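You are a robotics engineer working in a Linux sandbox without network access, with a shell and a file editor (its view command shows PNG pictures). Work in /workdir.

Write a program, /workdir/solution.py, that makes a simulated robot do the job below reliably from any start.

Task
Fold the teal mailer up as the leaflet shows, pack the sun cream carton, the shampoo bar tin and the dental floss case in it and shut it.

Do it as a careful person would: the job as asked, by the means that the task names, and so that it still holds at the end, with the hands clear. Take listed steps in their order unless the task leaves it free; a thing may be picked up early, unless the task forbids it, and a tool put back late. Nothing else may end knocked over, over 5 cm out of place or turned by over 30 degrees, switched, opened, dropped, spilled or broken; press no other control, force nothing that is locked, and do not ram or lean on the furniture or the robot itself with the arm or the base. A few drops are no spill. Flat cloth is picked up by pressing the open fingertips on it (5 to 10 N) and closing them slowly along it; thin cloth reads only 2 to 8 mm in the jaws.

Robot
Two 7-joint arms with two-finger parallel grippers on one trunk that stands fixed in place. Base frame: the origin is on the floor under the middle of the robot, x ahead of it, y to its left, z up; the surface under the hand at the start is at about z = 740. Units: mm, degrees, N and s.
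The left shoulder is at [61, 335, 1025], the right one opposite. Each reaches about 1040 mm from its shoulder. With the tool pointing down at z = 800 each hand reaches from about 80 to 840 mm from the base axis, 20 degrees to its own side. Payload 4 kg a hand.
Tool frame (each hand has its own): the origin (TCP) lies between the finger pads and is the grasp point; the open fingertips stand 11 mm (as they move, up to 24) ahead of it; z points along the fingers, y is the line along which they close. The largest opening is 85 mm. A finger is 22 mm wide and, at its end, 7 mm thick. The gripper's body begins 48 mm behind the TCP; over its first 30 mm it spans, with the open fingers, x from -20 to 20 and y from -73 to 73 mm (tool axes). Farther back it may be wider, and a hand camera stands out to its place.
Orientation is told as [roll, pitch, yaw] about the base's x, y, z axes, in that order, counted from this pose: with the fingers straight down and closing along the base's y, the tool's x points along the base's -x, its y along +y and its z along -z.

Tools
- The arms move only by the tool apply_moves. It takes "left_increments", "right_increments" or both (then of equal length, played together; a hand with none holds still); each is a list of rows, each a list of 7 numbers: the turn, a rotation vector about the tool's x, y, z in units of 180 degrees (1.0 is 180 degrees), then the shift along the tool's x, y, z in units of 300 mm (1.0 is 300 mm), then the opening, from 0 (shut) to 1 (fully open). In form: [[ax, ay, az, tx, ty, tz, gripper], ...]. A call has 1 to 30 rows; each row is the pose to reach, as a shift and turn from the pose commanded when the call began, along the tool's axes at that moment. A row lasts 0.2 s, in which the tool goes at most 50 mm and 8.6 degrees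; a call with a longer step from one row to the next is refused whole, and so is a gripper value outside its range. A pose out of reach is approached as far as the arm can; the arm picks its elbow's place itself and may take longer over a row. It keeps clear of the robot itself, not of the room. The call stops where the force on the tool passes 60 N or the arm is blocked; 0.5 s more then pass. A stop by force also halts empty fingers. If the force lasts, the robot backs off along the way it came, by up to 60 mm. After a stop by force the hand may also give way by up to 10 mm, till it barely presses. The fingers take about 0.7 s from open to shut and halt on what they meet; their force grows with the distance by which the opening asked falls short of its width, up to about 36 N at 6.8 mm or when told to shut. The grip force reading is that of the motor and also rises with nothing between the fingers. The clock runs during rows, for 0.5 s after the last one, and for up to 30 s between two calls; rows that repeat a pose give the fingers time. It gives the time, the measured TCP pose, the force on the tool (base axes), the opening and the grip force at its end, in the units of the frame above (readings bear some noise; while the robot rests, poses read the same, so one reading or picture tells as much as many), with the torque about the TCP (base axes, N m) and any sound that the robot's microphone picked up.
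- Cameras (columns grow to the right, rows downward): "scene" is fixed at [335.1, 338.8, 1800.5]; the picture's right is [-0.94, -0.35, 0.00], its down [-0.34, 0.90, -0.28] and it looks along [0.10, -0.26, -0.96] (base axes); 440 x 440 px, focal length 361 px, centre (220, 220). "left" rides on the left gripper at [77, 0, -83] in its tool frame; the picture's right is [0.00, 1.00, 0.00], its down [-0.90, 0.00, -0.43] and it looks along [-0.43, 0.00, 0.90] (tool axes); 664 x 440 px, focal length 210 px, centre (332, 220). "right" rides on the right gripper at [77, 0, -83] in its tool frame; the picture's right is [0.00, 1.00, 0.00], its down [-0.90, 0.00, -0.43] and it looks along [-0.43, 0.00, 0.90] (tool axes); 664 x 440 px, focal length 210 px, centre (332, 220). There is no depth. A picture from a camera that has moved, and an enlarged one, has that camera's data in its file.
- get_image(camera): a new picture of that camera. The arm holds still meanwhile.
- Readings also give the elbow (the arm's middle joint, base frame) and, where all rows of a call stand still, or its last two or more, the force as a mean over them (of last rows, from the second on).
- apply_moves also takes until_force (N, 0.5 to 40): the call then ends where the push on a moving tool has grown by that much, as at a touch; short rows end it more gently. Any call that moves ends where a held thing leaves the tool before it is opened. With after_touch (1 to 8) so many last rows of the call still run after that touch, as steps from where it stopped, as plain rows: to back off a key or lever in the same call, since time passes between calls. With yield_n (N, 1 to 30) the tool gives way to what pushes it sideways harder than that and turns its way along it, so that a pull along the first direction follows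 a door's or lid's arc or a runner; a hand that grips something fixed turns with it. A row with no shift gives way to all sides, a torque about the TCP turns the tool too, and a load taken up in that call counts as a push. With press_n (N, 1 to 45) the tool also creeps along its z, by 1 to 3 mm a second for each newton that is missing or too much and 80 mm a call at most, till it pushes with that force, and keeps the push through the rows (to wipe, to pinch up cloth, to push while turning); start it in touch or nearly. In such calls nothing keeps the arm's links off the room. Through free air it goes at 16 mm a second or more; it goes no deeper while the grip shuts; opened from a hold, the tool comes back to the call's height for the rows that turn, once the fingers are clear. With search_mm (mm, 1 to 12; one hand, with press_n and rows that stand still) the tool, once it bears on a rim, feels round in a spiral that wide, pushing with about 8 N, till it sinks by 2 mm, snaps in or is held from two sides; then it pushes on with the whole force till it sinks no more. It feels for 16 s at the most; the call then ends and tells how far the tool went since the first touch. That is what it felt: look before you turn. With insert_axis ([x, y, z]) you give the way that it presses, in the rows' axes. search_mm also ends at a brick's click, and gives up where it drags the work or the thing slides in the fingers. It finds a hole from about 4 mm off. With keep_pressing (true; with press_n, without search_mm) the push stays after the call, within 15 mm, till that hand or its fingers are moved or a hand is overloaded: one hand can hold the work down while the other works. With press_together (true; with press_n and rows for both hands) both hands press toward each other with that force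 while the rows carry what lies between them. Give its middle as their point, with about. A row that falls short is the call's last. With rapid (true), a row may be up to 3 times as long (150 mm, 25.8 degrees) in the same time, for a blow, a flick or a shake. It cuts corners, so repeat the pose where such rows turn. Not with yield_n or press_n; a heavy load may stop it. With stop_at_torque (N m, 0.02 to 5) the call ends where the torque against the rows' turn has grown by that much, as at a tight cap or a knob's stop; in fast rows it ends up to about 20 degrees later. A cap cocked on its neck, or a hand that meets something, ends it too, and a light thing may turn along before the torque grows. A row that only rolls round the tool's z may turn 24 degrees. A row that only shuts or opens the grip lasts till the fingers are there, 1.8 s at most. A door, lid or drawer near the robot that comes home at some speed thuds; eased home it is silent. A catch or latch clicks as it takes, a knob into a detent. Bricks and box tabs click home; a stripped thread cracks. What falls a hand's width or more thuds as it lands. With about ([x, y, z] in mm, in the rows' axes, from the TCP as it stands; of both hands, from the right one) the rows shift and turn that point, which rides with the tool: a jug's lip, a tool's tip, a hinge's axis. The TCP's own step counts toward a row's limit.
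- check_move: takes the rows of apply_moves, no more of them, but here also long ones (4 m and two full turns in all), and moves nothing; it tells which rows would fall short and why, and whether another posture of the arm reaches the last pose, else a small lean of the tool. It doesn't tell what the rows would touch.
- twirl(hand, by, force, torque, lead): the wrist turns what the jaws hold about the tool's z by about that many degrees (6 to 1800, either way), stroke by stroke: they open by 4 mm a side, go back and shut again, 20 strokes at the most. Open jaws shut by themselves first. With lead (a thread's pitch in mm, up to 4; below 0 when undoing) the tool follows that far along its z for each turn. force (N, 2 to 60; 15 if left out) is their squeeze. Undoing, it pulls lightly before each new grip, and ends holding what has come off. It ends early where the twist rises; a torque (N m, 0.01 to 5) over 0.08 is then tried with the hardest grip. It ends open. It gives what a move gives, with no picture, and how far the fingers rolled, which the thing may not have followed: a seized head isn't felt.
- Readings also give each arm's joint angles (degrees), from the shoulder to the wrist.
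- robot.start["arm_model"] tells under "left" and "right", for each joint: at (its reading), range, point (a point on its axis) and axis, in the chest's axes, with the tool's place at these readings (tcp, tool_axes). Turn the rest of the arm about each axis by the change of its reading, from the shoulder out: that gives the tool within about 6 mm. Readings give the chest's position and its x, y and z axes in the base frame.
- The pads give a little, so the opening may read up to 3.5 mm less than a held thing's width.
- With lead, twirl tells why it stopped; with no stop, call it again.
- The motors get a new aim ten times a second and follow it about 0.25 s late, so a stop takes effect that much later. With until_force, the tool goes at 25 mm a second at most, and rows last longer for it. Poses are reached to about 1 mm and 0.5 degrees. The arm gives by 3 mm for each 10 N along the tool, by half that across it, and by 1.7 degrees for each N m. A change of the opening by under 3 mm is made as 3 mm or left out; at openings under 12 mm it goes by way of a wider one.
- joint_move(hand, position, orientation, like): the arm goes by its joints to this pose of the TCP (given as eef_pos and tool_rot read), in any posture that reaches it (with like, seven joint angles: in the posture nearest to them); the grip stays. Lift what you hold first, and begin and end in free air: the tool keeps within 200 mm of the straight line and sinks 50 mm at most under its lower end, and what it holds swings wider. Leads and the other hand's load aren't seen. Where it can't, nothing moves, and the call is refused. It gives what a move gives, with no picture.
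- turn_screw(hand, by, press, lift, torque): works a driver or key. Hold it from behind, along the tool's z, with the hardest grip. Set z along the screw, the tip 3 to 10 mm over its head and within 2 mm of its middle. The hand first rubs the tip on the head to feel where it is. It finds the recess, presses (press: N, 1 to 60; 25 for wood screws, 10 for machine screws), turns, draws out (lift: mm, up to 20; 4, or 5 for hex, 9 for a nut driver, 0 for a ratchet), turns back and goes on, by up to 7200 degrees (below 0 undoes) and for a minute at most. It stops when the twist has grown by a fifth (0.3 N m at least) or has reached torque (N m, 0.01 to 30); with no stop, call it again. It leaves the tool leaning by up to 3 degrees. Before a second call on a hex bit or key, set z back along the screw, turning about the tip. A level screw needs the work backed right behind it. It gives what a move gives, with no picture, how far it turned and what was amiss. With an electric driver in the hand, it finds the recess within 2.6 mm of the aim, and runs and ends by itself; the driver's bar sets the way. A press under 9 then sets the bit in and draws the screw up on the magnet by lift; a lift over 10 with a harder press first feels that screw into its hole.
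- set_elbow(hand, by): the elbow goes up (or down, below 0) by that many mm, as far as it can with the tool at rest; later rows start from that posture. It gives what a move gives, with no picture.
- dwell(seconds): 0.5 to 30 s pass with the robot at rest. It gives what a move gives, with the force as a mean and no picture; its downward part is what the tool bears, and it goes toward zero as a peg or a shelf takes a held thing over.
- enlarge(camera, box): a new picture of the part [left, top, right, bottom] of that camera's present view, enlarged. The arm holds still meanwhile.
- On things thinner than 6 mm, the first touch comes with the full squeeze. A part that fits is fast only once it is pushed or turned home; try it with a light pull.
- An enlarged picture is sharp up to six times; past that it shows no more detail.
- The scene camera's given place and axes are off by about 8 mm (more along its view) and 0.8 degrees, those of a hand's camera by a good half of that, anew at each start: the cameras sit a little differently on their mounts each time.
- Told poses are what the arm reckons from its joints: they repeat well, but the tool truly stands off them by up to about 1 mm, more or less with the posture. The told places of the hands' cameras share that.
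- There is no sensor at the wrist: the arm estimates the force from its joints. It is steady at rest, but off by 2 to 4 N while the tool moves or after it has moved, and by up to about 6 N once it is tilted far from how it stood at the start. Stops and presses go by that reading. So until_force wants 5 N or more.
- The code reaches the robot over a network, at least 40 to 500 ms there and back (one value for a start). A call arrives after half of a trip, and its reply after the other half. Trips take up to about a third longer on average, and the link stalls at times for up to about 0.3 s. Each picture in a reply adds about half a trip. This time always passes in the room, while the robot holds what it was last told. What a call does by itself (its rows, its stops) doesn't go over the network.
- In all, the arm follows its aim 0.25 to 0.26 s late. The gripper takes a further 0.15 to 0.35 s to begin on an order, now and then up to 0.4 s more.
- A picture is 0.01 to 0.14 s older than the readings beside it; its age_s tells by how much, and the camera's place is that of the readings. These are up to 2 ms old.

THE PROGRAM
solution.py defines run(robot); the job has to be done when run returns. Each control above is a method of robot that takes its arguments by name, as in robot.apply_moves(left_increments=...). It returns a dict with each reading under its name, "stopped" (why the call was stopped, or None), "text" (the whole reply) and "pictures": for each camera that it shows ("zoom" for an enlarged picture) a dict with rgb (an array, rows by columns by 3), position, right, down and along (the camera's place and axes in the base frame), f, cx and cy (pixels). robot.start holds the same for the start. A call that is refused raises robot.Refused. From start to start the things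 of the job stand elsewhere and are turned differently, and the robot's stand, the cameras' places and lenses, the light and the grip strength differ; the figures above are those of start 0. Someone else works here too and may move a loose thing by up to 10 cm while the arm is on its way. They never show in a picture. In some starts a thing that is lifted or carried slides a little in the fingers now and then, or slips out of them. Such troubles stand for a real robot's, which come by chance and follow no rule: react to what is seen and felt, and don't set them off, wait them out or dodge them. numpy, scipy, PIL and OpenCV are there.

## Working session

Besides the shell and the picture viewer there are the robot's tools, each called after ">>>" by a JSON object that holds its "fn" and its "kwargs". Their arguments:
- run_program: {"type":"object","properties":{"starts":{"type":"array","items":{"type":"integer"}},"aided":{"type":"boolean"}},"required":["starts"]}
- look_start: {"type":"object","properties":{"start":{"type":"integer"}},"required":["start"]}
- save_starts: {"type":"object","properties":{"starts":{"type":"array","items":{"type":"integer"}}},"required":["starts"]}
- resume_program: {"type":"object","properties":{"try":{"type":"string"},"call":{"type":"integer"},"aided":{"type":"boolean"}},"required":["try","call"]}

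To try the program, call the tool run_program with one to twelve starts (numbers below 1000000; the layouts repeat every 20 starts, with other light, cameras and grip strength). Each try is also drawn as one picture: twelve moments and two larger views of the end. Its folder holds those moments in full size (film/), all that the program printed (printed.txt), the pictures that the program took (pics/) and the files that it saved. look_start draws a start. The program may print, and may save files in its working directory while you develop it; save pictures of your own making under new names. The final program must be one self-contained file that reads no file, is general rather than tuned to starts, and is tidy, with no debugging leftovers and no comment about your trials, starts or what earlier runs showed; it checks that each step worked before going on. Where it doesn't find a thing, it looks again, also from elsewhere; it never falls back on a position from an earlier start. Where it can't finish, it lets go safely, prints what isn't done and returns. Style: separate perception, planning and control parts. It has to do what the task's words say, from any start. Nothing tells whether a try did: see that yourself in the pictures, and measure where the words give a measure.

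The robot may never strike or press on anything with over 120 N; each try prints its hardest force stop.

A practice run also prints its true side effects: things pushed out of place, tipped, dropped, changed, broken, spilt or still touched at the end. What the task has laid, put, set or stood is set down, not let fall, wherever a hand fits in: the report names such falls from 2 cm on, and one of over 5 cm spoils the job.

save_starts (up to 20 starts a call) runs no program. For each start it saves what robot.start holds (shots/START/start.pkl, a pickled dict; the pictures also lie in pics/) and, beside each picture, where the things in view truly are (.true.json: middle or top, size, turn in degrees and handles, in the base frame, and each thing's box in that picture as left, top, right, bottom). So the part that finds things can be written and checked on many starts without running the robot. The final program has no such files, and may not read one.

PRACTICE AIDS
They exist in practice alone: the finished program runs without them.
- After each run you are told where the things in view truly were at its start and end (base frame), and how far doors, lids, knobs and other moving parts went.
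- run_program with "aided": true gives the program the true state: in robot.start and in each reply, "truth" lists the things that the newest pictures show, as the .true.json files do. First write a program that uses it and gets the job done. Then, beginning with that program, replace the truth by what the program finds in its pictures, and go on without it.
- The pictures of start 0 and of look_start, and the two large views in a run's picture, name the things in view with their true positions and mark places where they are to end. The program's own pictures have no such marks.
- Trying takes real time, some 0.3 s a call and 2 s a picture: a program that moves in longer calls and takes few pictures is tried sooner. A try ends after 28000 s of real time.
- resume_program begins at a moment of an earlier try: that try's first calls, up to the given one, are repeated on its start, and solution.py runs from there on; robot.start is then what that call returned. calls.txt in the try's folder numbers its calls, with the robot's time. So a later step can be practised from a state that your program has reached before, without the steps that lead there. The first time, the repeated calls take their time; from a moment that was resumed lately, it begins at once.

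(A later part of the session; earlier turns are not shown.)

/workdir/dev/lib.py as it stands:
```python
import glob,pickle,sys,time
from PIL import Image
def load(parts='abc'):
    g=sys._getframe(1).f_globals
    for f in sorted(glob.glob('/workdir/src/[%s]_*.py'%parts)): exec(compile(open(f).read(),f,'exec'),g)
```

```bash
cd /workdir && cat dev/xlib.py dev/mock.py dev/mk.sh; cat dev/kin2.py
```

```text
import numpy as np, pickle, time
from PIL import Image
from scipy.spatial.transform import Rotation as Rot, Slerp
R0=np.diag([-1.,1.,-1.])
def rpy2R(a): return Rot.from_euler('xyz',a,degrees=True).as_matrix()@R0
def R2rpy(R): return Rot.from_matrix(R@R0).as_euler('xyz',degrees=True)
def rot(axis,deg):
    a=np.array(axis,float); return Rot.from_rotvec(a/np.linalg.norm(a)*np.radians(deg)).as_matrix()
def frame(z,y):
    z=np.array(z,float); z/=np.linalg.norm(z); y=np.array(y,float); y-=z*(y@z); y/=np.linalg.norm(y)
    return np.column_stack([np.cross(y,z),y,z])
def sv(r,n,c='zoom'):
    Image.fromarray(r['pictures'][c]['rgb']).save(n+'.png')
    pickle.dump({'pic':dict(r['pictures'][c]),'truth':r.get('truth')},open(n+'.pkl','wb'))

SH={'teal mailer back wall':'B','teal mailer front wall':'F','teal mailer lid':'Lid','teal mailer tuck flap':'T'}
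for s_,c_ in (('left','l'),('right','r')):
    for n_,a_ in (('back ear','BE'),('front ear','FE'),('outer wall','O'),('wall top','W'),('inner wall','I'),('lid wing','G')):
        SH['teal mailer %s %s'%(s_,n_)]=c_+a_
np.set_printoptions(precision=1,suppress=True,linewidth=200)
def P(*a):
    with open('log.txt','a') as f: print(*a,file=f)
class X:
    def __init__(s,robot):
        s.robot=robot; s.r=robot.start; s.th={}; s.cmd={}; s.g={}; s.n=0
        s.K={h:Kin(ARM[h]) for h in ARM}
        for h in ('left','right'):
            s.sync(h); w=s.r[h+'_width']; s.g[h]=0. if w<6 else min(1.,w/85.)
        s.upd(s.r)
    def upd(s,r):
        if 'left_eef_pos' in r: s.r=r
        for l in r.get('text','').split('\n'):
            if any(k in l for k in ('click','sound','thud','hear')): P('   SOUND',l,[k for k in r if k[:4] not in ('left','righ')])
        s.cur={}
        for t in r.get('truth') or []: s.th[t['name']]=t; s.cur[t['name']]=t
        return r
    def meas(s,h): return np.array(s.r[h+'_eef_pos']),rpy2R(s.r[h+'_tool_rot'])
    def sync(s,h): s.cmd[h]=s.meas(h)
    def setframe(s):
        t=s.th['teal mailer']; c=np.array(t['centre']); c[2]=740
        a=np.radians(t['yaw']+90)
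        s.o=c; s.M=rot([0,0,1],np.degrees(a))
    def W(s,p): return s.o+s.M@np.array(p,float)
    def L(s,p): return s.M.T@(np.array(p,float)-s.o)
    def pose(s,tip,z,y,d=24.):
        R=s.M@frame(z,y); return (s.W(tip)-d*R[:,2],R)
    def tip(s,h,d=24.):
        p,R=s.meas(h); return s.L(p+d*R[:,2])
    def force(s,h): return s.M.T@np.array(s.r.get(h+'_mean force',s.r[h+'_wrist_force']))
    def ang(s):
        m=s.cur.get('teal mailer')
        return ' '.join('%s=%.0f'%(SH[n],t['now']) for n,t in sorted(s.cur.items(),key=lambda a:SH.get(a[0],'')) if n in SH and abs(t['now'])>.4)+(' | box %s yaw %.0f tilt %s'%(s.L(m['centre']),m['yaw'],m['tilt']) if m else '')
    def log(s,tag='',hs=('left','right')):
        P('%s t=%.0f'%(tag,s.r['t']),*['%s tip%s F%s w%.0f'%(h[0].upper(),s.tip(h),s.force(h),s.r[h+'_width']) for h in hs],'|',s.ang(),(s.r['stopped'] or '')[:0 if 'as much as' in (s.r['stopped'] or '') else 200],s.r.get('sound','') or '')
        with open('q.txt','a') as f: print(tag,*[s.q(h).round() for h in ('left','right')],file=f)
    def look(s,name=None,cam='scene',box=None):
        r=s.robot.enlarge(camera=cam,box=box) if box else s.robot.get_image(camera=cam)
        st=s.r; s.upd(r); s.r=st
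        if name: sv(r,name,'zoom' if box else cam)
        return r
    def zoom(s,name,ctr=(20,0,50),half=230):
        p=s.robot.start['pictures'].get('scene') or s.scene
        d=s.W(ctr)-np.array(p['position']); z=d@np.array(p['along'])
        x=d@np.array(p['right'])/z*p['f']+p['cx']; y=d@np.array(p['down'])/z*p['f']+p['cy']; k=half/z*p['f']
        return s.look(name,'scene',[int(max(0,x-k)),int(max(0,y-k)),int(min(440,x+k)),int(min(440,y+k))])
    def jm(s,h,pose,like=None):
        kw={} if like is None else {'like':list(like)}
        s.upd(s.robot.joint_move(hand=h,position=[float(v) for v in pose[0]],orientation=[float(v) for v in R2rpy(pose[1])],**kw)); s.sync(h)
    def move(s,left=None,right=None,step=30.,astep=8.,hold=0,**kw):
        """each: list of (p,R) or (p,R,g); equal length if both."""
        W={h:(w if isinstance(w,list) else [w]) for h,w in (('left',left),('right',right)) if w is not None}
        n=max(len(w) for w in W.values()); rows={h:[] for h in W}
        cur={h:s.cmd[h]+(s.g[h],) for h in W}
        for i in range(n):
            tg={h:(lambda a,h=h:a if len(a)==3 else a+(cur[h][2],))(tuple(W[h][min(i,len(W[h])-1)])) for h in W}
            m=1
            for h in W:
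                m=max(m,int(np.ceil(np.linalg.norm(tg[h][0]-cur[h][0])/step)),int(np.ceil(np.degrees(Rot.from_matrix(cur[h][1].T@tg[h][1]).magnitude())/astep)))
            for h in W:
                rv=Rot.from_matrix(cur[h][1].T@tg[h][1]).as_rotvec()
                for k in range(1,m+1):
                    f=k/m; rows[h].append((cur[h][0]*(1-f)+tg[h][0]*f,cur[h][1]@Rot.from_rotvec(rv*f).as_matrix(),cur[h][2]*(1-f)+tg[h][2]*f))
            cur=tg
        for h in W: rows[h]+=[rows[h][-1]]*hold
        N=len(next(iter(rows.values()))); checkrows(s,rows)
        for a in range(0,N,30):
            args={}
            for h in W:
                p0,R0_=s.cmd[h]
                args[h+'_increments']=[[float(v) for v in list(Rot.from_matrix(R0_.T@R).as_rotvec()/np.pi)+list(R0_.T@(p-p0)/300)+[np.clip(g,0,1)]] for p,R,g in rows[h][a:a+30]]
            r=s.upd(s.robot.apply_moves(**args,**kw))
            for h in W:
                p,R,g=rows[h][a:a+30][-1]; s.cmd[h]=(p,R); s.g[h]=g
                if r['stopped'] or 'press_n' in kw or 'yield_n' in kw: s.sync(h)
            for h in W:
                e=np.linalg.norm(s.meas(h)[0]-s.cmd[h][0])
                if e>5+.7*np.linalg.norm(s.force(h)): P('SHORT',h,round(e),s.q(h)); s.sync(h)
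            if r['stopped']: break
        return r
    def q(s,h): return np.array(s.r[h+'_joint angles'])
    def home(s,h,pose):
        q,ok=s.K[h].ik(pose,[0,30,0,90,0,60,45],centre=2.); s.jm(h,pose,q)
    def go(s,h,pose,then=None):
        best=None; rs=np.random.RandomState(0); K=s.K[h]
        for i in range(12):
            q,ok=K.ik(pose,np.clip(s.q(h)+(rs.randn(7)*[30,20,40,10,60,20,90] if i else 0),K.rng[:,0],K.rng[:,1]),centre=3.)
            if not ok: continue
            sl=K.slack(q); q2=q
            for p in then or []:
                q2,ok=K.ik(p,q2); sl=min(sl,K.slack(q2)) if ok else -50
            sc=min(sl,25)-.03*np.abs(q-s.q(h)).sum()-.1*max(0,1200-K.fk(q)[2][3][2])
            if best is None or sc>best[0]: best=(sc,q)
        s.jm(h,pose,best[1])
    def press(s,h,n,axis=(0,0,-1),rows=6):
        R=s.cmd[h][1]; g=s.g[h]
        s.upd(s.robot.apply_moves(**{h+'_increments':[[0,0,0,0,0,0,g]]*rows},press_n=n,keep_pressing=True,insert_axis=[float(v) for v in R.T@s.M@np.array(axis,float)])); s.sync(h)
    def mv(s,h,w,**kw): return s.move(**{h:w},**kw)
    def grip(s,h,g,n=4): return s.mv(h,s.cmd[h]+(g,),hold=n)
    def shift(s,h,d,**kw): return s.mv(h,(s.cmd[h][0]+s.M@np.array(d,float),s.cmd[h][1]),**kw)
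DOWN=[0,0,-1]
def lean(du,dv,deg):
    d=np.array([du,dv,0.]); d/=np.linalg.norm(d); a=np.radians(deg)
    return -d*np.sin(a)+np.array([0,0,-np.cos(a)])
class Kin:
    def __init__(s,m,chest=(0,0,1024.9)):
        s.at=np.array(m['at']); s.rng=np.array(m['range']); s.pt=np.array(m['point'])+chest
        ax=np.array(m['axis']); s.ax=ax/np.linalg.norm(ax,axis=1)[:,None]
        s.tcp=np.array(m['tcp'])+chest; U,_,V=np.linalg.svd(np.array(m['tool_axes']).T); s.R=U@V
        s.K=[np.array([[0,-a[2],a[1]],[a[2],0,-a[0]],[-a[1],a[0],0]]) for a in s.ax]; s.K2=[k@k for k in s.K]
    def fk(s,q):
        R=np.eye(3); t=np.zeros(3); P=np.zeros((7,3)); A=np.zeros((7,3))
        d=np.radians(np.asarray(q)-s.at); sn=np.sin(d); cs=np.cos(d)
        for i in range(7):
            P[i]=R@s.pt[i]+t; A[i]=R@s.ax[i]
            R=R@(np.eye(3)+sn[i]*s.K[i]+(1-cs[i])*s.K2[i]); t=P[i]-R@s.pt[i]
        return R@s.tcp+t,R@s.R,P,A
    def ik(s,pose,q,it=60,margin=4,centre=0.):
        q=np.array(q,float); lo=s.rng[:,0]+margin; hi=s.rng[:,1]-margin
        for k in range(it):
            p,R,P,A=s.fk(q)
            e=np.r_[(pose[0]-p)/300,Rot.from_matrix(pose[1]@R.T).as_rotvec()]
            if np.abs(e).max()<5e-4 and (centre==0 or k>it//2): return q,True
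            J=np.vstack([np.cross(A,p-P).T/300,A.T]); w=np.ones(7)
            for _ in range(2):
                Jw=J*w; Ji=Jw.T@np.linalg.inv(Jw@Jw.T+1e-4*np.eye(6)); dq=np.degrees(Ji@e)*w
                if centre and k<=it//2:
                    z=(2*q-lo-hi)/(hi-lo); dq+=(np.eye(7)-Ji@Jw)@(-centre*z**7)*w
                bad=((q+dq<lo)&(dq<0))|((q+dq>hi)&(dq>0))
                if not bad.any(): break
                w[bad]=0
            q=np.clip(q+dq*min(1,20/max(1e-9,np.abs(dq).max())),lo,hi)
        return q,False
    def slack(s,q): return np.minimum(q-s.rng[:,0],s.rng[:,1]-q).min()

ARM={'left': {'at': [7.16, 20.66, -30.66, 83.41, 10.56, 78.81, 141.76], 'range': [[-175.0, 175.0], [-126.0, 126.0], [-175.0, 175.0], [2.0, 145.0], [-175.0, 175.0], [-117.0, 117.0], [-175.0, 175.0]], 'point': [[60.0, 330.0, -128.4], [60.7, 335.3, 0.0], [135.1, 332.4, 196.9], [205.0, 318.1, 394.9], [361.9, 186.4, 355.6], [443.4, 122.0, 335.0], [443.3, 121.8, 167.5]], 'axis': [[0.0, 0.0, -1.0], [0.1247, 0.9922, 0.0], [0.35, -0.044, 0.9357], [0.5807, 0.794, -0.1799], [0.7703, -0.6074, -0.194], [0.6191, 0.7853, -0.0002], [-0.0001, -0.0001, -1.0]], 'slides': [False, False, False, False, False, False, False], 'tcp': [443.3, 121.8, 25.5], 'tool_axes': [[-1.0, 0.0003, 0.0001], [0.0003, 1.0, -0.0001], [-0.0001, -0.0001, -1.0]]}, 'right': {'at': [-25.67, 27.05, -53.87, 90.44, 22.54, 74.02, 148.46], 'range': [[-175.0, 175.0], [-126.0, 126.0], [-175.0, 175.0], [2.0, 145.0], [-175.0, 175.0], [-117.0, 117.0], [-175.0, 175.0]], 'point': [[60.0, -330.0, -128.4], [57.7, -334.8, 0.0], [141.1, -382.0, 187.4], [224.9, -418.1, 377.1], [393.2, -308.1, 322.1], [480.0, -254.7, 293.0], [480.1, -254.8, 125.5]], 'axis': [[0.0, 0.0, 1.0], [0.4331, 0.9013, 0.0], [-0.4098, 0.197, -0.8906], [-0.393, 0.843, 0.3673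], [-0.82, -0.502, 0.275], [-0.5225, 0.8526, -0.0013], [-0.0009, 0.001, 1.0]], 'slides': [False, False, False, False, False, False, False], 'tcp': [480.2, -254.9, -16.5], 'tool_axes': [[-1.0, 0.0008, -0.0009], [0.0008, 1.0, -0.001], [0.0009, -0.001, -1.0]]}}

def tipz(w): return 24-56.9+np.sqrt(57.15**2-(w/2-5.2)**2)
import sys,pickle,json,glob,numpy as np
def truth(s):
    d={}
    for f in glob.glob(f'/workdir/shots/{s}/pics/*.true.json'):
        for t in json.load(open(f))['things']: d[t['name']]=t
    return list(d.values())
class Mock:
    class Refused(Exception): pass
    def __init__(s,start,ns):
        s.ns=ns; st=pickle.load(open(f'/workdir/shots/{start}/start.pkl','rb')); s.start=st; st['truth']=truth(start)
        s.K={h:ns['Kin'](st['arm_model'][h]) for h in('left','right')}
        s.q={h:np.array(st[h+'_joint angles']) for h in s.K}; s.cmd={h:s.K[h].fk(s.q[h])[:2] for h in s.K}; s.g={h:1. for h in s.K}; s.t=0; s.mock=True
        s.note=''
    def reply(s):
        r={'t':s.t,'stopped':None,'text':'','pictures':{}}
        for h in s.K:
            p,R,_,_=s.K[h].fk(s.q[h]); r.update({h+'_eef_pos':p,h+'_tool_rot':s.ns['R2rpy'](R),h+'_wrist_force':[0,0,0],h+'_width':s.g[h]*85,h+'_joint angles':s.q[h],h+'_finger_force':0})
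        return r
    def apply_moves(s,left_increments=None,right_increments=None,**kw):
        Rot=s.ns['Rot']; I={h:v for h,v in(('left',left_increments),('right',right_increments)) if v is not None}; c0=dict(s.cmd); worst={}; aa=999
        for i in range(len(next(iter(I.values())))):
            for h,rows in I.items():
                r=np.array(rows[i]); p0,R0=c0[h]; s.cmd[h]=(p0+R0@r[3:6]*300,R0@Rot.from_rotvec(r[:3]*np.pi).as_matrix()); s.g[h]=r[6]
                K=s.K[h]; s.q[h],ok=K.ik(s.cmd[h],s.q[h],it=16,margin=0,centre=1.)
                sl=K.slack(s.q[h]) if ok else -1
                if sl<worst.get(h,(99,))[0]: worst[h]=(sl,i,s.q[h].round())
            s.t+=.2
            B={}
            for h in s.K:
                a,ra=s.ns['arm_pts'](s.K[h],s.q[h]); b,rb,k=s.ns['hand_pts'](s.cmd[h],85*s.g[h]); B[h]=(a,ra,np.vstack([a,b[k>1]]),np.r_[ra,rb[k>1]])
            for h,o in(('left','right'),('right','left')):
                aa=min(aa,(np.linalg.norm(B[h][0][:,None]-B[o][2],axis=2)-B[h][1][:,None]-B[o][3]).min())
        for h,w in worst.items():
            if w[0]<6: s.ns['P']('  !slack',h,'%.0f row %d'%w[:2],w[2])
        if aa<25: s.ns['P']('  !arms %.0f'%aa)
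        s.t+=.5; return s.reply()
    def joint_move(s,hand,position,orientation,like=None):
        s.cmd[hand]=(np.array(position),s.ns['rpy2R'](orientation)); s.q[hand],ok=s.K[hand].ik(s.cmd[hand],like if like is not None else s.q[hand]); return s.reply()
    def dwell(s,seconds): return s.reply()
if __name__=='__main__':
    ns={}; exec(open('/workdir/solution.py').read(),ns)
    verbose='-v' in sys.argv; pend=[]
    def P(*a):
        t=' '.join(map(str,a))
        if verbose: print(t[:170])
        elif t.startswith(('  !','SHORT')): pend.append(t.strip())
        elif pend: print('  ',t.split(' t=')[0],':',' | '.join(pend)[:260]); pend.clear()
    ns['P']=P; X=ns['X']; X.look=lambda s,*a,**k:None; X.zoom=lambda s,*a,**k:None
    sf=X.setframe; X.setframe=lambda s:None if hasattr(s,'o') else sf(s)
    for a in sys.argv[1:]:
        if a[0]!='-': print('start',a); ns['run'](Mock(int(a),ns)); P('end')
#!/bin/bash
cd /workdir/dev; cat xlib.py model.py "$@" > ../solution.py; python3 -c "import ast;ast.parse(open('/workdir/solution.py').read())"; date +%T
import numpy as np,pickle,json,glob
src=open('/workdir/dev/xlib.py').read(); ns={}; exec(src,ns); Kin=ns['Kin']; rpy2R=ns['rpy2R']; R2rpy=ns['R2rpy']; ARM=ns['ARM']
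```

```bash
cd /workdir && cat dev/model.py; cat dev/p1.py | head -60; cat dev/mont.py dev/lv.py; ls runs | tail -8; ls runs/034*; nproc; free -g
```

```text
# ---- blank model: name -> (parent, hinge point, hinge axis, outline (u,v))
def _panels():
    D={'base':(None,None,None,[(-66.5,-108.5),(66.5,-108.5),(66.5,108.5),(-66.5,108.5)]),
       'F':('base',(-66.5,0),(0,1),[(-66.5,-107),(-66.5,107),(-139.5,107),(-139.5,-107)]),
       'B':('base',(66.5,0),(0,-1),[(66.5,-107),(138.7,-107),(138.7,107),(66.5,107)]),
       'Lid':('B',(138.7,0),(0,-1),[(138.7,-98.5),(268.6,-98.5),(268.6,98.5),(138.7,98.5)]),
       'T':('Lid',(268.6,0),(0,-1),[(268.6,-93.5),(318,-93.5),(331,-87),(337,-74),(337,74),(331,87),(318,93.5),(268.6,93.5)])}
    for c,s in (('l',1),('r',-1)):
        m=lambda L:[(u,s*v) for u,v in L]
        ear=[(71,105),(135.5,105),(133.5,145),(121,170),(75,170),(71,166)]
        D[c+'BE']=('B',(0,105*s),(s,0),m(ear)); D[c+'FE']=('F',(0,105*s),(s,0),m([(-u,v) for u,v in ear]))
        D[c+'O']=('base',(0,108.5*s),(s,0),m([(-69.5,108.5),(69.5,108.5),(69.5,181.4),(-69.5,181.4)]))
        D[c+'W']=(c+'O',(0,181.4*s),(s,0),m([(-65,181.4),(65,181.4),(65,188.6),(-65,188.6)]))
        D[c+'I']=(c+'W',(0,188.6*s),(s,0),m([(-65,188.6),(65,188.6),(61.5,262),(-61.5,262)]))
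        D[c+'G']=('Lid',(0,97.3*s),(s,0),m([(140,97.3),(264,97.3),(239,164),(197,164),(177,152),(158,135),(145,116)]))
    return D
PAN=_panels()
def blank(ang):
    T={}
    for n,(par,hp,ax,_) in PAN.items():
        if par is None: T[n]=(np.eye(3),np.zeros(3)); continue
        R=rot([ax[0],ax[1],0],ang.get(n,0)); h=np.array([hp[0],hp[1],1.5]); Rp,tp=T[par]
        T[n]=(Rp@R,Rp@(h-R@h)+tp)
    return T
def on(ang,n,u,v,w=1.5):
    R,t=blank(ang)[n]; return R@np.array([u,v,w])+t
def pdist(pts,poly):
    """distance of 3d points (panel coordinates) to the panel's mid-plane polygon"""
    a=np.array(poly,float); b=np.roll(a,-1,0); e=b-a; p=pts[:,None,:2]-a
    t=np.clip((p*e).sum(2)/(e*e).sum(1),0,1); d=np.linalg.norm(p-t[...,None]*e,axis=2).min(1)
    cr=e[:,0]*p[...,1]-e[:,1]*p[...,0]; d[(cr>=0).all(1)|(cr<=0).all(1)]=0
    return np.hypot(d,pts[:,2]-1.5)
def gspheres(w):
    """(x,y,z,r,part): part 0 pad, 1 linkage, 2 body, 3 camera"""
    h=w/2; tz=tipz(w); S=[]; f=w/85
    for s in (1,-1):
        for x in (-7.5,0,7.5):
            for z in np.arange(tz-3.5,tz-38,-6): S.append((x,s*(h+3.5),z,3.5,0))
        for x in (-5,5):
            for z in (tz-13,tz-22,tz-31): S.append((x,s*(h+7),z,6,1))
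        a=np.array([h+8,tz-38]); b=np.array([h+24,tz-49]); c=np.array([np.interp(f,[0,.5,1],[56,61,69]),np.interp(f,[0,.5,1],[-65,-74,-92])])
        for x in (-12,12):
            for p in [a,(a+b)/2,b]+[b+(c-b)*k for k in (.25,.5,.75,1)]+[c+(np.array([32,-100])-c)*k for k in (.35,.7)]: S.append((x,s*p[0],p[1],7,1))
            for k in (.25,.5,.75): p=a+(np.array([13,-62])-a)*k; S.append((x,s*p[0],p[1],7,1))
    for y in (-18,0,18):
        for z in (-68,-88): S.append((0,y,z,20,2))
    for z in (-112,-132): S.append((0,0,z,37.5,2))
    for z in range(-160,-311,-30): S.append((0,0,z,47,2))
    for z in (-96,-111): S.append((-45,0,z,12,2))
    for x in (50,70,84): S.append((x,0,-100,16,3))
    for y in (-28,0,28): S.append((58,y,-155,23,3))
    return np.array(S)
def hand_pts(pose,w):
    S=gspheres(w); return pose[0]+S[:,:3]@pose[1].T,S[:,3],S[:,4]
def arm_pts(K,q):
    p,R,Pj,A=K.fk(q); L=[Pj[0],Pj[1],Pj[3],Pj[5]]
    o=np.array([a+(b-a)*k for a,b in zip(L,L[1:]) for k in np.linspace(0,1,9)])
    return o,np.full(len(o),50.)
def clear_blank(pts,r,ang,skip=()):
    out={}
    for n,(R,t) in blank(ang).items():
        if n not in skip: out[n]=pdist((pts-t)@R,PAN[n][3])-r-1.5
    return out

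def aim(z,cam):
    z=np.array(z,float); z/=np.linalg.norm(z); c=np.array(cam,float); c=c-z*(c@z); c/=np.linalg.norm(c)
    return np.column_stack([c,np.cross(z,c),z])
def side(s,el):
    """tool axis coming in from side s (+1 left) at this elevation"""
    e=np.radians(el); return np.array([0,-s*np.cos(e),-np.sin(e)])
def G(x,p,R,d=0.,g=None):
    """pose from box-frame point (d ahead of the TCP) and box-frame rotation"""
    Rw=x.M@R; o=(x.W(p)-d*Rw[:,2],Rw)
    return o if g is None else o+(g,)
def hh(x,a,b):
    pa,ra,_=hand_pts(a[:2],a[2]*85); pb,rb,_=hand_pts(b[:2],b[2]*85)
    return (np.linalg.norm(pa[:,None]-pb,axis=2)-ra[:,None]-rb).min()
def ht(a):
    p,r,k=hand_pts(a[:2],a[2]*85); m=(k>0)&(p[:,0]+r>255)
    return (p[m,2]-r[m]).min()-740 if m.any() else 99
def checkrows(x,rows):
    n=len(next(iter(rows.values()))); get=lambda h,i:rows[h][i] if h in rows else x.cmd[h]+(x.g[h],)
    c=min((hh(x,get('left',i),get('right',i)),i) for i in range(n))
    if c[0]<6: P('  !hands %.0f row %d/%d'%(c[0],c[1],n))
    for h in rows:
        c=min((ht(r),i) for i,r in enumerate(rows[h]))
        if c[0]<2: P('  !table %s %.0f row %d/%d'%(h,c[0],c[1],n))
HAND={1:'left',-1:'right'}
from lib import *; load()
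np.set_printoptions(precision=2,suppress=True,linewidth=200)
def balls(rd):
    o=[]
    for s,h in HAND.items():
        T=pose(Rotation.from_euler('xyz',rd[h+'_tool_rot'],degrees=True).as_matrix()@TOOL_AT_REST,rd[h+'_eef_pos']); o.append(gripper_balls(T,rd[h+'_width']))
    return np.vstack(o)
CEN={'':(0,0),' back wall':(102.7,0),' front wall':(-103,0),' lid':(203.8,0),' left outer wall':(0,145),' right outer wall':(0,-145),' left wall top':(0,185),' right wall top':(0,-185)}
def true_state(T):
    m=T['teal mailer']; A=[];B=[]
    for k,v in CEN.items():
        if 'teal mailer'+k in T: A.append(v); B.append(T['teal mailer'+k]['centre'][:2])
    A=np.array(A,float);B=np.array(B); a=A-A.mean(0); b=B-B.mean(0)
    yaw=np.degrees(np.arctan2(np.sum(a[:,0]*b[:,1]-a[:,1]*b[:,0]),np.sum(a*b))); o=B.mean(0)-turn(W,yaw)[:2,:2]@A.mean(0)
    return dict(x=o[0],y=o[1],yaw=yaw)
if __name__=='__main__':
  pts=[]
  for f in sorted(glob.glob('/workdir/runs/034*/rec.pkl')):
    rec,T=pickle.load(open(f,'rb')); ts=true_state(T); t0=time.time()
    views=[View(p,s,balls(rd),np.zeros(6)) for tag,s,p,rd in rec if tag=='cal']; t1=time.time()
    st,m=calibrate(ts,views); print(f[14:25],np.array([st[k]-ts[k] for k in ts]),m,[round(support(MAILER,st,[v]),2) for v in views],t1-t0,time.time()-t1)
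    for v in views:
        s1=refine(MAILER,st,dict(x=50,y=50,yaw=20),[v]); print(np.array([s1[k]-ts[k] for k in ts]),end=' ')
        o=find_outline(MAILER,st,v,5); pts.append(apply(inverse(frame_of(st)),v.on_plane(o.found,743)))
    print()
    # orthophoto
    uu,vv=np.meshgrid(np.arange(-160,360,.33),np.arange(280,-280,-.33)); Pw=apply(frame_of(st),np.stack([uu,vv,0*uu+3],-1)); acc=0;n=0
    for v in views:
        px=v.project(Pw); w=sample(v.free,px)/np.linalg.norm(Pw-v.camera[:3,3],axis=-1)**4*1e10; acc=acc+cv2.remap(v.rgb,px.astype(np.float32),None,1)*w[...,None]; n=n+w
    im=np.clip(acc/(n[...,None]+1e-9)*170,0,255).astype(np.uint8)
    for pn in PANELS.values(): cv2.polylines(im,[np.array([[(u+160)/.33,(280-v)/.33] for u,v in pn.outline]).round().astype(np.int32)],True,(255,0,0),1)
    Image.fromarray(im[:900]).save('/tmp/m.png')
import sys,glob,os
from PIL import Image
d=sorted(glob.glob('/workdir/runs/[0-9]*'),key=lambda s:int(os.path.basename(s).split('_')[0]))[-1]
a=sys.argv[1:]
if a[0].startswith('@'): d=glob.glob('/workdir/runs/'+a.pop(0)[1:]+'*')[0]
cols=int(a.pop(0)); sc=float(a.pop(0))
fs=[f for p in a for f in sorted(glob.glob(f'{d}/{p}.png'),key=os.path.getmtime)]
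ims=[Image.open(f).convert('RGB') for f in fs]
ims=[i.resize((int(i.width*sc),int(i.height*sc)),Image.LANCZOS).point(lambda v:int(255*(v/255)**.7)) for i in ims]
w=max(i.width for i in ims); h=max(i.height for i in ims)
W=Image.new('RGB',(w*cols,h*((len(ims)+cols-1)//cols)))
from PIL import ImageDraw
for k,i in enumerate(ims):
    ImageDraw.Draw(i).text((3,3),os.path.basename(fs[k])[:-4],fill=(255,255,0)); W.paste(i,((k%cols)*w,(k//cols)*h))
W.save('/tmp/m.png')
import sys,re,glob
# usage: lv.py run regex t0 t1  : compact log (angles only where changed by >=2)
d=sorted(glob.glob('/workdir/runs/%s*'%sys.argv[1]))[-1]; pat=sys.argv[2] if len(sys.argv)>2 else '.'
t0,t1=(float(sys.argv[3]),float(sys.argv[4])) if len(sys.argv)>4 else (0,1e9)
last={}; lh={}; t=0
for l in open(d+'/log.txt'):
    l=l.rstrip(); m=re.search(r' t=(\d+)',l)
    if m: t=float(m.group(1))
    if not(t0<=t<=t1) or not re.search(pat,l): continue
    if not m or '|' not in l: print(re.sub(r'\s+',' ',l)[:110]); continue
    a,b=l.split('|',1); out=[]
    for n,v in re.findall(r'(\w+)=(-?\d+)',b):
        if abs(int(v)-last.get(n,0))>=2: out.append(n+'='+v); last[n]=int(v)
    a=re.sub(r'-?\d+\.\d*',lambda k:str(round(float(k.group()))),a); a=re.sub(r'\[ +','[',re.sub(r' +',' ',a)).replace(' ]',']').replace('tip','')
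    for h,p in re.findall(r'([LR])(\[.*?w\d+)',a):
        k=p.split('F')[0]+p.split('w')[-1]
        if lh.get(h)==k: a=a.replace(h+p+' ','')
        lh[h]=k
    bx=b.split('|')[-1] if 'box' in b else ''
    bx=re.sub(r'-?\d+\.\d*',lambda k:str(round(float(k.group()))),bx); bx=re.sub(r'\[ +','[',re.sub(r' +',' ',bx)).replace(' tilt 0','').replace(' ]',']').replace('box ','')
    print(a.strip(),' '.join(out),bx.strip()[:90])
032_start16
032_start8
033_start13
033_start19
033_start26
033_start4
034_start15
034_start16
runs/034_start15:
calls.txt
film
film.png
log.txt
pics
printed.txt
rec.pkl
solution.py

runs/034_start16:
calls.txt
film
film.png
log.txt
pics
printed.txt
rec.pkl
solution.py
2
               total        used        free      shared  buff/cache   available
Mem:               3           0           3           0           0           3
Swap:              0           0           0
```

View /workdir/start0/pics/000_scene.png

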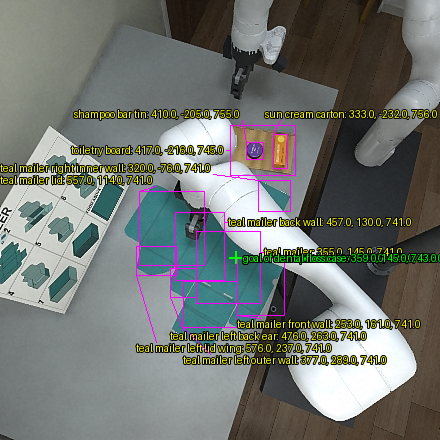

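```bash
cd /workdir && ls runs/00[2-6]*/ | head -80; ls pics | head; grep -n -i "leaflet" dev/e*.py | head
```

```text
runs/002_start16/:
calls.txt
film
film.png
l0.png
pics
printed.txt
s0.png
solution.py

runs/003_start16/:
calls.txt
film
film.png
leaf.pkl
leaf.png
leaf0.pkl
leaf0.png
leaf1.pkl
leaf1.png
leaf2.pkl
leaf2.png
leaf3.pkl
leaf3.png
leaf4.pkl
leaf4.png
leaf5.pkl
leaf5.png
pics
printed.txt
r.pkl
r.png
solution.py
top.pkl
top.png
top2.pkl
top2.png
topz.pkl
topz.png

runs/004_start16/:
calls.txt
film
film.png
g0.pkl
g0.png
g1.pkl
g1.png
pics
printed.txt
solution.py
th.pkl
v0.pkl
v0.png
v1.pkl
v1.png
v10.pkl
v10.png
v11.pkl
v11.png
v12.pkl
v12.png
v13.pkl
v13.png
v14.pkl
v14.png
v15.pkl
v15.png
v16.pkl
v16.png
v17.pkl
v17.png
v18.pkl
v18.png
v19.pkl
v19.png
v2.pkl
v2.png
v3.pkl
v3.png
```

```bash
cd /workdir && python3 dev/lv.py 032_start8 | cut -c1-170
```

```text
down {1: 1, -1: 1} t=24 L [85 213 3] F[1 -1 1] w0 R [86 -212 3] F[0 0 0] w0  [0 0 1] yaw -91
pulled t=26 L [72 213 3] F[3 -2 0] w0 R [72 -213 3] F[-2 -1 1] w0  [4 1 1] yaw -90
up t=28 L [80 216 120] F[0 -2 -2] w0 R [81 -216 120] F[-2 1 1] w0  [4 1 1] yaw -90
pulled t=28 L [80 216 120] F[0 -2 -2] w0 R [81 -216 120] F[-2 1 1] w0  [4 1 1] yaw -90
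press t=34 L [46 -30 10] F[-1 2 25] w0 R [-158 -40 58] F[0 0 1] w0  [0 0 1] yaw -90
 !table right -17 row 3/11
arc t=37 L [52 -29 10] F[7 2 32] w0 R [-106 -40 32] F[-3 0 4] w0 F=55 [9 1 1] yaw -90
push t=39 L [52 -29 10] F[7 3 32] w0 R [-35 -40 34] F[-3 -1 9] w0 F=137 lFE=-4 rFE=-4 [9 1 1] yaw -90
held t=45 L [52 -29 10] F[7 3 32] w0 R [-34 -40 34] F[-2 -1 8] w0 lFE=-6 rFE=-6 [9 1 1] yaw -90
rel t=48 L [52 -29 10] F[7 2 32] w0 R [-110 -40 130] F[1 0 0] w0 F=80 lFE=-1 rFE=-1 [9 1 1] yaw -90
SHORT left 13 [-34.7 34.3 7.3 85.5 -26.2 82. 50. ]
away t=53 L [58 229 187] F[1 0 -1] w0 R [-110 -40 130] F[-1 -1 2] w0  [8 1 1] yaw -90
front t=53 L [58 229 187] F[1 0 -1] w0 R [-110 -40 130] F[-1 -1 2] w0  [8 1 1] yaw -90
hold t=58 R [-65 -39 36] F[0 0 2] w3 F=90 [2 0 2] yaw -90
carried t=60 R [-65 -40 36] F[-2 1 1] w3  [2 0 2] yaw -78
t=60 L [70 218 187] F[0 0 -1] w0 R [-65 -40 36] F[-2 1 1] w3  [2 0 2] yaw -78
rolled t=64 L [210 182 166] F[0 -2 -1] w60 R [-66 -62 103] F[-2 1 0] w3 F=83 rI=3 rO=2 rW=3 [1 -11 75] yaw -78 tilt 19
wing t=68 L [210 116 85] F[0 0 0] w3 R [-66 -62 103] F[-2 2 1] w3  [1 -11 74] yaw -78 tilt 19
40 t=71 L [171 126 108] F[6 1 0] w3 R [-70 -40 36] F[-7 -3 1] w3 B=15 F=100 Lid=25 lG=10 rW=1 [-5 0 12] yaw -77 tilt 9
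90 t=74 L [68 125 149] F[5 1 -1] w3 R [-68 -40 36] F[-5 -3 2] w3 B=84 F=91 Lid=6 [-1 0 3] yaw -78 tilt 1
130 t=76 L [16 125 135] F[4 0 7] w4 R [-74 -40 36] F[-4 -3 3] w3 B=122 F=80 Lid=-25 rO=0 [-2 0 2] yaw -77
top t=77 L [0 125 123] F[1 2 11] w3 R [-74 -40 36] F[-4 -3 4] w3 B=137 Lid=-39 lBE=-3 [-2 0 2] yaw -77
held t=83 L [0 125 122] F[1 2 9] w3 R [-74 -40 36] F[-4 -3 3] w3 Lid=-41 lBE=-6 [-2 0 2] yaw -77
back t=86 L [110 124 138] F[0 -2 -2] w3 R [-65 -40 36] F[-1 0 2] w3 B=85 F=90 Lid=-25 lBE=-1 lG=0 [2 0 2] yaw -78
let go t=89 L [109 204 138] F[-1 0 -2] w60 R [-65 -40 36] F[-1 0 3] w3 B=71 [2 0 2] yaw -78
ear swept t=95 L [68 59 38] F[0 0 -2] w70 B=77 Lid=-20 lBE=131 [2 0 2] yaw -78
ear squeezed t=97 L [59 60 40] F[3 0 0] w18 B=90 lBE=162 [1 0 2] yaw -78
ear done t=100 L [61 178 33] F[2 -1 0] w85 B=70 lBE=86 [2 0 2] yaw -78
ear swept t=106 L [-69 58 38] F[0 0 -2] w70 B=67 lFE=144 [2 0 2] yaw -78
ear squeezed t=108 L [-58 60 40] F[1 -1 -1] w20 lFE=162 [1 0 2] yaw -78
ear done t=110 L [-61 178 34] F[0 -3 -1] w85 lFE=86 [2 0 2] yaw -78
carried t=114 R [-65 -39 36] F[-1 0 2] w3 B=65 rI=1 [2 0 2] yaw -90
released t=118 R [0 -256 181] F[-3 0 1] w43  [2 0 1] yaw -90
ears l t=118 L [-58 210 180] F[1 -2 -1] w85 R [0 -256 181] F[-3 0 1] w43  [2 0 1] yaw -90
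hold t=124 L [-67 38 36] F[1 0 0] w3  [0 0 2] yaw -90
ear swept t=130 R [69 -60 38] F[-4 2 5] w70 B=76 rBE=132 [1 0 2] yaw -90
ear squeezed t=131 R [60 -61 40] F[-3 2 4] w20 B=87 rBE=160 [0 0 2] yaw -90
ear done t=134 R [62 -179 34] F[-3 2 4] w85 B=71 rBE=84 [0 0 2] yaw -90
ear swept t=140 R [-67 -59 38] F[-2 3 4] w70 B=68 rFE=140 [0 -1 2] yaw -90
ear squeezed t=142 R [-58 -60 40] F[-5 4 5] w20 rFE=160 [1 0 2] yaw -90
ear done t=145 R [-60 -179 32] F[-3 2 3] w85 B=66 rFE=85 [0 0 2] yaw -90
 !obst right 14 sun cream carton row 1
under t=151 L [-67 54 90] F[1 -1 -1] w3 R [1 -215 58] F[-4 1 2] w0 F=76 lO=8 lW=3 [-2 5 51] yaw -90 tilt 19
down t=153 L [-66 38 36] F[3 -2 1] w3 R [1 -215 58] F[-4 1 1] w0 F=90 lO=1 lW=1 rI=6 rO=28 rW=6 [1 -1 2] yaw -90
90 t=157 R [0 -115 124] F[-2 2 3] w0 rBE=88 rFE=89 rI=4 rO=86 [0 0 2] yaw -90
lifted t=162 L [-66 38 36] F[2 -1 -1] w3 R [0 -291 170] F[-4 3 2] w0 rBE=84 rFE=86 rI=1 rW=1 [0 0 2] yaw -90
released t=165 L [0 256 180] F[0 -1 0] w43 rO=40 [0 0 1] yaw -90
ears r t=165 L [0 256 180] F[0 -1 0] w43 R [1 -290 169] F[-3 2 2] w0  [0 0 1] yaw -90
hold t=173 R [-65 -39 35] F[-2 1 0] w3 B=64 [2 -1 2] yaw -90
earpress t=179 L [1 106 61] F[1 1 5] w77 R [-65 -39 35] F[-2 0 1] w3 B=86 lFE=84 [2 -1 2] yaw -90
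released t=183 R [1 -257 180] F[-1 1 2] w43  [2 -1 1] yaw -90
90 t=191 L [1 106 61] F[0 0 6] w77 R [-8 -115 123] F[-3 -1 3] w0 rBE=89 rFE=89 rI=4 rO=86 rW=4 [2 -1 2] yaw -90
a45 t=192 L [1 106 62] F[0 0 6] w77 R [-8 -96 94] F[-2 -1 3] w55 lBE=88 lFE=88 rI=13 rO=90 rW=34 [1 0 3] yaw -90 tilt 1
a90 t=194 L [1 106 61] F[0 -1 6] w77 R [-7 -84 63] F[-1 1 4] w61 rI=10 rW=77 [2 0 1] yaw -90
a120 t=196 L [1 106 61] F[0 -1 6] w77 R [-8 -86 46] F[-1 -1 4] w50 rI=20 rW=98 [2 0 1] yaw -90
low t=198 L [0 106 61] F[0 0 6] w77 R [-6 -94 8] F[1 -3 6] w35 rBE=91 rI=61 [2 0 1] yaw -90
a170 t=199 L [1 106 61] F[0 -1 6] w77 R [-8 -96 7] F[2 2 3] w28 lBE=86 rI=75 rW=89 [1 0 1] yaw -91
shut t=201 L [1 106 61] F[1 0 8] w77 R [-8 -106 8] F[-1 -2 7] w9 lBE=83 lFE=82 rI=109 rW=71 [1 -1 1] yaw -90
open t=206 L [1 106 61] F[1 0 7] w77 R [-8 -105 97] F[0 -1 0] w42 rI=101 rW=78 [1 -1 1] yaw -90
 SOUND heard: click, click ['stopped', 'text', 't', 'chest position', 'chest axes', 'heard', 'truth', 'picture
seat t=212 R [-7 -104 76] F[0 -3 5] w0 B=84 F=84 rI=99 rW=80 [1 -1 1] yaw -90
seat t=213 R [-7 -103 76] F[0 -2 8] w0 B=87 F=88 [1 -1 1] yaw -90
seat t=215 R [-7 -103 76] F[-2 -2 12] w0  [1 -1 1] yaw -90
seated t=216 R [-7 -104 110] F[-1 0 0] w0  [1 -1 1] yaw -90
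wall r t=219 L [0 255 180] F[2 0 0] w42 R [1 -256 180] F[-2 2 1] w51  [1 -1 1] yaw -90
hold t=224 R [-65 -40 36] F[-1 0 1] w3  [2 0 2] yaw -90
carried t=226 R [-65 -39 36] F[-2 2 2] w3 F=90 [2 0 2] yaw -90
under t=232 L [0 216 46] F[2 2 1] w0 R [-65 -49 46] F[-2 -3 1] w3 lI=2 lO=4 lW=3 [1 -5 18] yaw -90 tilt 9
down t=232 L [0 214 45] F[1 -1 -2] w0 R [-65 -39 36] F[-2 -1 3] w3 lI=6 lO=23 lW=7 [2 0 2] yaw -90
90 t=236 L [0 114 125] F[0 -1 -2] w0 lBE=89 lFE=89 lO=86 lW=5 [2 0 2] yaw -90
a45 t=238 L [-8 95 96] F[0 -1 2] w56 R [-65 -39 36] F[-1 -1 1] w3 lI=13 lO=90 lW=33 [2 0 2] yaw -90
a90 t=239 L [-8 82 64] F[1 0 2] w61 R [-65 -39 36] F[0 0 1] w3 lW=74 [2 0 2] yaw -90
a120 t=241 L [-8 86 46] F[0 0 3] w49 R [-65 -39 36] F[-1 1 1] w3 lI=18 lW=100 [2 0 2] yaw -90
low t=243 L [-7 94 9] F[1 3 6] w37 R [-65 -39 36] F[0 0 5] w3 lI=59 [2 0 1] yaw -90
a170 t=244 L [-8 96 8] F[1 0 2] w29 R [-65 -38 36] F[-1 1 2] w3 lI=73 lW=91 [2 1 2] yaw -90
shut t=246 L [-7 105 10] F[0 0 5] w9 R [-65 -39 36] F[-1 1 1] w3 lI=109 lW=71 [2 0 2] yaw -90
open t=250 L [-8 104 99] F[1 1 0] w42 R [-65 -39 36] F[-2 1 1] w3 lI=100 lW=79 [2 1 2] yaw -90
 SOUND heard: click, click ['stopped', 'text', 't', 'chest position', 'chest axes', 'heard', 'truth', 'picture
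seat t=254 L [-8 104 77] F[-1 0 4] w0 lW=81 [2 1 2] yaw -90
seat t=255 L [-8 103 76] F[-3 1 11] w0  [2 1 2] yaw -90
seat t=256 L [-8 103 76] F[-4 0 17] w0 lI=93 lW=87 [2 1 2] yaw -90
seated t=257 L [-8 103 111] F[1 0 -1] w0  [2 1 2] yaw -90
carried t=262 R [-66 -39 36] F[0 1 0] w3 B=89 [1 0 2] yaw -90
released t=266 R [0 -256 180] F[-4 0 2] w43  [1 0 1] yaw -90
wall l t=266 L [-10 366 180] F[2 0 0] w52 R [0 -256 180] F[-4 0 2] w43  [1 0 1] yaw -90
{'name': 'shampoo bar tin', 'centre': [485.0, -107.0, 755.0], 'size': [53.0, 53.0, 19.0], 'yaw': -99.0, 'tilt'
gripped t=274 R [34 -237 9] F[-2 -1 2] w52  [0 0 1] yaw -90
down t=278 R [-22 27 6] F[1 0 2] w52  [0 0 1] yaw -90
open t=280 R [-22 27 6] F[1 0 2] w62  [0 0 1] yaw -90
up t=281 R [-22 27 125] F[0 -1 1] w62  [0 0 1] yaw -90
{'name': 'dental floss case', 'centre': [569.0, -129.0, 754.0], 'size': [44.0, 50.0, 17.0], 'yaw': -85.0, 'til
gripped t=287 R [118 -260 10] F[1 -1 1] w50 Lid=-22 [5 -3 1] yaw -88
down t=292 R [32 27 7] F[1 -1 2] w50 Lid=-24 rG=-3 rW=82 [-151 193 26] yaw -99 tilt 22
open t=294 R [32 27 7] F[0 -1 2] w59  [-151 193 26] yaw -99 tilt 22
up t=295 R [32 27 125] F[1 0 0] w59 Lid=-20 rG=-1 [-157 194 1] yaw -99
{'name': 'sun cream carton', 'centre': [404.0, -118.0, 756.0], 'size': [105.0, 36.0, 21.0], 'yaw': -88.0, 'til
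gripped t=301 R [-47 -248 12] F[0 -2 1] w35  [-157 194 1] yaw -99
down t=306 R [5 -38 9] F[0 -2 2] w35  [-157 194 1] yaw -99
open t=308 R [5 -38 9] F[0 -2 3] w45  [-157 194 1] yaw -99
up t=309 R [5 -38 126] F[-1 -2 3] w45  [-157 194 1] yaw -99
packed t=313 L [-11 366 180] F[1 -3 -1] w52 R [0 -257 180] F[-2 1 2] w51  [-157 194 1] yaw -99
hold t=318 L [-67 38 36] F[1 0 1] w3  [0 0 2] yaw -99
tuck t=324 R [132 -55 222] F[-5 2 2] w3 Lid=-24 [0 0 2] yaw -99
top t=329 L [-66 38 36] F[2 1 0] w3 R [88 -55 194] F[-5 -3 8] w3 Lid=-22 T=112 [0 0 2] yaw -99
let go t=335 R [69 -128 259] F[-5 0 3] w30 T=58 [0 0 1] yaw -99
wing t=339 R [137 -137 112] F[-2 2 4] w85 Lid=-19 rG=2 [0 0 1] yaw -99
wing t=340 R [108 -132 122] F[-2 1 2] w85 B=91 Lid=-10 rG=15 rI=97 [-1 -1 3] yaw -100 tilt 1
wing t=341 R [88 -117 128] F[-3 -2 2] w85 rG=41 [0 -1 4] yaw -99 tilt 2
wing t=342 R [80 -88 131] F[-3 -1 4] w86 Lid=-13 rG=86 [1 0 3] yaw -99 tilt 1
wing swept t=344 R [88 -52 130] F[-4 0 5] w70 Lid=-20 rG=139 [1 1 2] yaw -98
wing squeezed t=346 R [76 -52 136] F[-5 0 4] w27 rG=152 [0 0 2] yaw -99
wing done t=348 R [82 -170 130] F[-4 3 4] w85 rG=81 [0 0 2] yaw -99
released t=354 L [0 256 180] F[0 -1 -2] w43  [0 0 1] yaw -99
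hold t=360 R [-65 -38 36] F[-2 -2 2] w3  [2 0 2] yaw -99
SHORT left 74 [-57.1 85.4 -48.8 39.6 -1.2 117.2 108.7]
wing t=364 L [136 138 113] F[1 2 1] w85 lG=5 [2 -3 2] yaw -100
wing t=365 L [106 133 122] F[1 2 -1] w85 lG=26 [2 -3 3] yaw -100 tilt 1
wing t=366 L [87 117 129] F[2 1 0] w85 Lid=-17 lG=53 [2 -2 2] yaw -100 tilt 1
wing t=367 L [79 89 132] F[1 1 -1] w85 lG=86 [2 -2 2] yaw -100 tilt 1
wing swept t=369 L [86 52 131] F[1 -1 1] w70 Lid=-20 lG=135 [2 -2 1] yaw -100
wing squeezed t=371 L [76 52 137] F[1 -1 0] w30 lG=148 [2 -2 2] yaw -100 tilt 1
wing done t=373 L [81 170 131] F[1 -2 -1] w85 lG=78 [2 -1 2] yaw -99
carried t=379 R [-66 -40 36] F[-2 3 6] w3  [0 -1 2] yaw -60
carried t=381 R [-67 -40 36] F[0 2 4] w3  [1 -3 2] yaw -31
carried t=382 R [-67 -41 36] F[-1 2 5] w3  [-1 -3 2] yaw 0
turned t=388 L [329 6 204] F[-2 -2 -2] w85 R [-232 0 224] F[-1 2 3] w43  [-1 -2 1] yaw 0
lid t=396 L [73 1 86] F[-1 -2 0] w82 R [-66 -1 49] F[0 4 4] w61 Lid=-12 [-1 0 2] yaw 0
lid t=397 L [54 0 86] F[-2 -1 -1] w82 R [-67 -1 49] F[0 4 4] w61 Lid=5 [-2 0 2] yaw 0
lid t=398 L [48 1 82] F[3 -1 1] w83 R [-67 -1 50] F[-2 4 4] w61 Lid=17 [-3 0 2] yaw 0
lid t=400 L [47 -1 82] F[12 -1 11] w86 R [-69 -2 50] F[-6 3 4] w61 Lid=21 lI=84 lW=95 [-5 -1 1] yaw 0
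lid t=401 L [44 -2 77] F[9 -2 13] w82 R [-70 -2 50] F[-6 3 4] w61  [-6 -1 1] yaw 0
lid t=402 L [39 0 73] F[3 -1 6] w80 R [-69 -2 50] F[-5 3 4] w61  [-5 -1 1] yaw 0
B up t=403 L [38 1 71] F[-2 1 0] w78 R [-113 0 57] F[3 4 6] w50 Lid=4 [-37 -5 2] yaw 6 stopped in row 3 (right hand): the held thing left the tool; the commande
T t=406 L [37 1 71] F[-3 0 -1] w77 R [-72 0 133] F[2 4 3] w60  [-44 -3 2] yaw 4
T t=407 L [38 1 71] F[-3 0 -1] w77 R [-62 0 119] F[2 3 5] w60  [-44 -3 2] yaw 4
T t=409 L [38 1 71] F[-3 0 -1] w77 R [-46 0 111] F[2 4 3] w60  [-44 -3 2] yaw 4
58 t=410 L [38 1 70] F[-2 -1 -1] w77 R [-49 0 93] F[2 4 3] w60  [-46 -3 2] yaw 3
63 t=411 L [37 1 68] F[0 0 0] w74 R [-51 0 92] F[1 6 4] w60  [-50 -3 2] yaw 4
69 t=414 L [36 0 64] F[-1 0 0] w71 R [-56 0 93] F[2 4 4] w60  [-53 -3 2] yaw 4
B away t=415 L [36 1 64] F[-1 0 0] w71 R [-122 0 140] F[2 6 4] w60  [-54 -3 2] yaw 4
90 t=417 L [38 1 55] F[-1 0 -1] w66 R [-122 0 140] F[2 5 4] w60  [-63 -4 2] yaw 5
pressed t=418 L [38 1 52] F[0 0 -1] w64 R [-122 0 140] F[3 5 4] w60  [-64 -4 2] yaw 5
off t=426 L [84 1 143] F[0 0 0] w66 R [-122 0 140] F[4 5 5] w60  [-64 -4 2] yaw 5
shut t=426 L [84 1 143] F[0 0 0] w66 R [-122 0 140] F[4 5 5] w60  [-64 -4 2] yaw 5
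later t=437 L [148 -8 143] F[0 0 0] w66 R [-58 9 140] F[4 5 5] w60  [0 0 2] yaw 5
```

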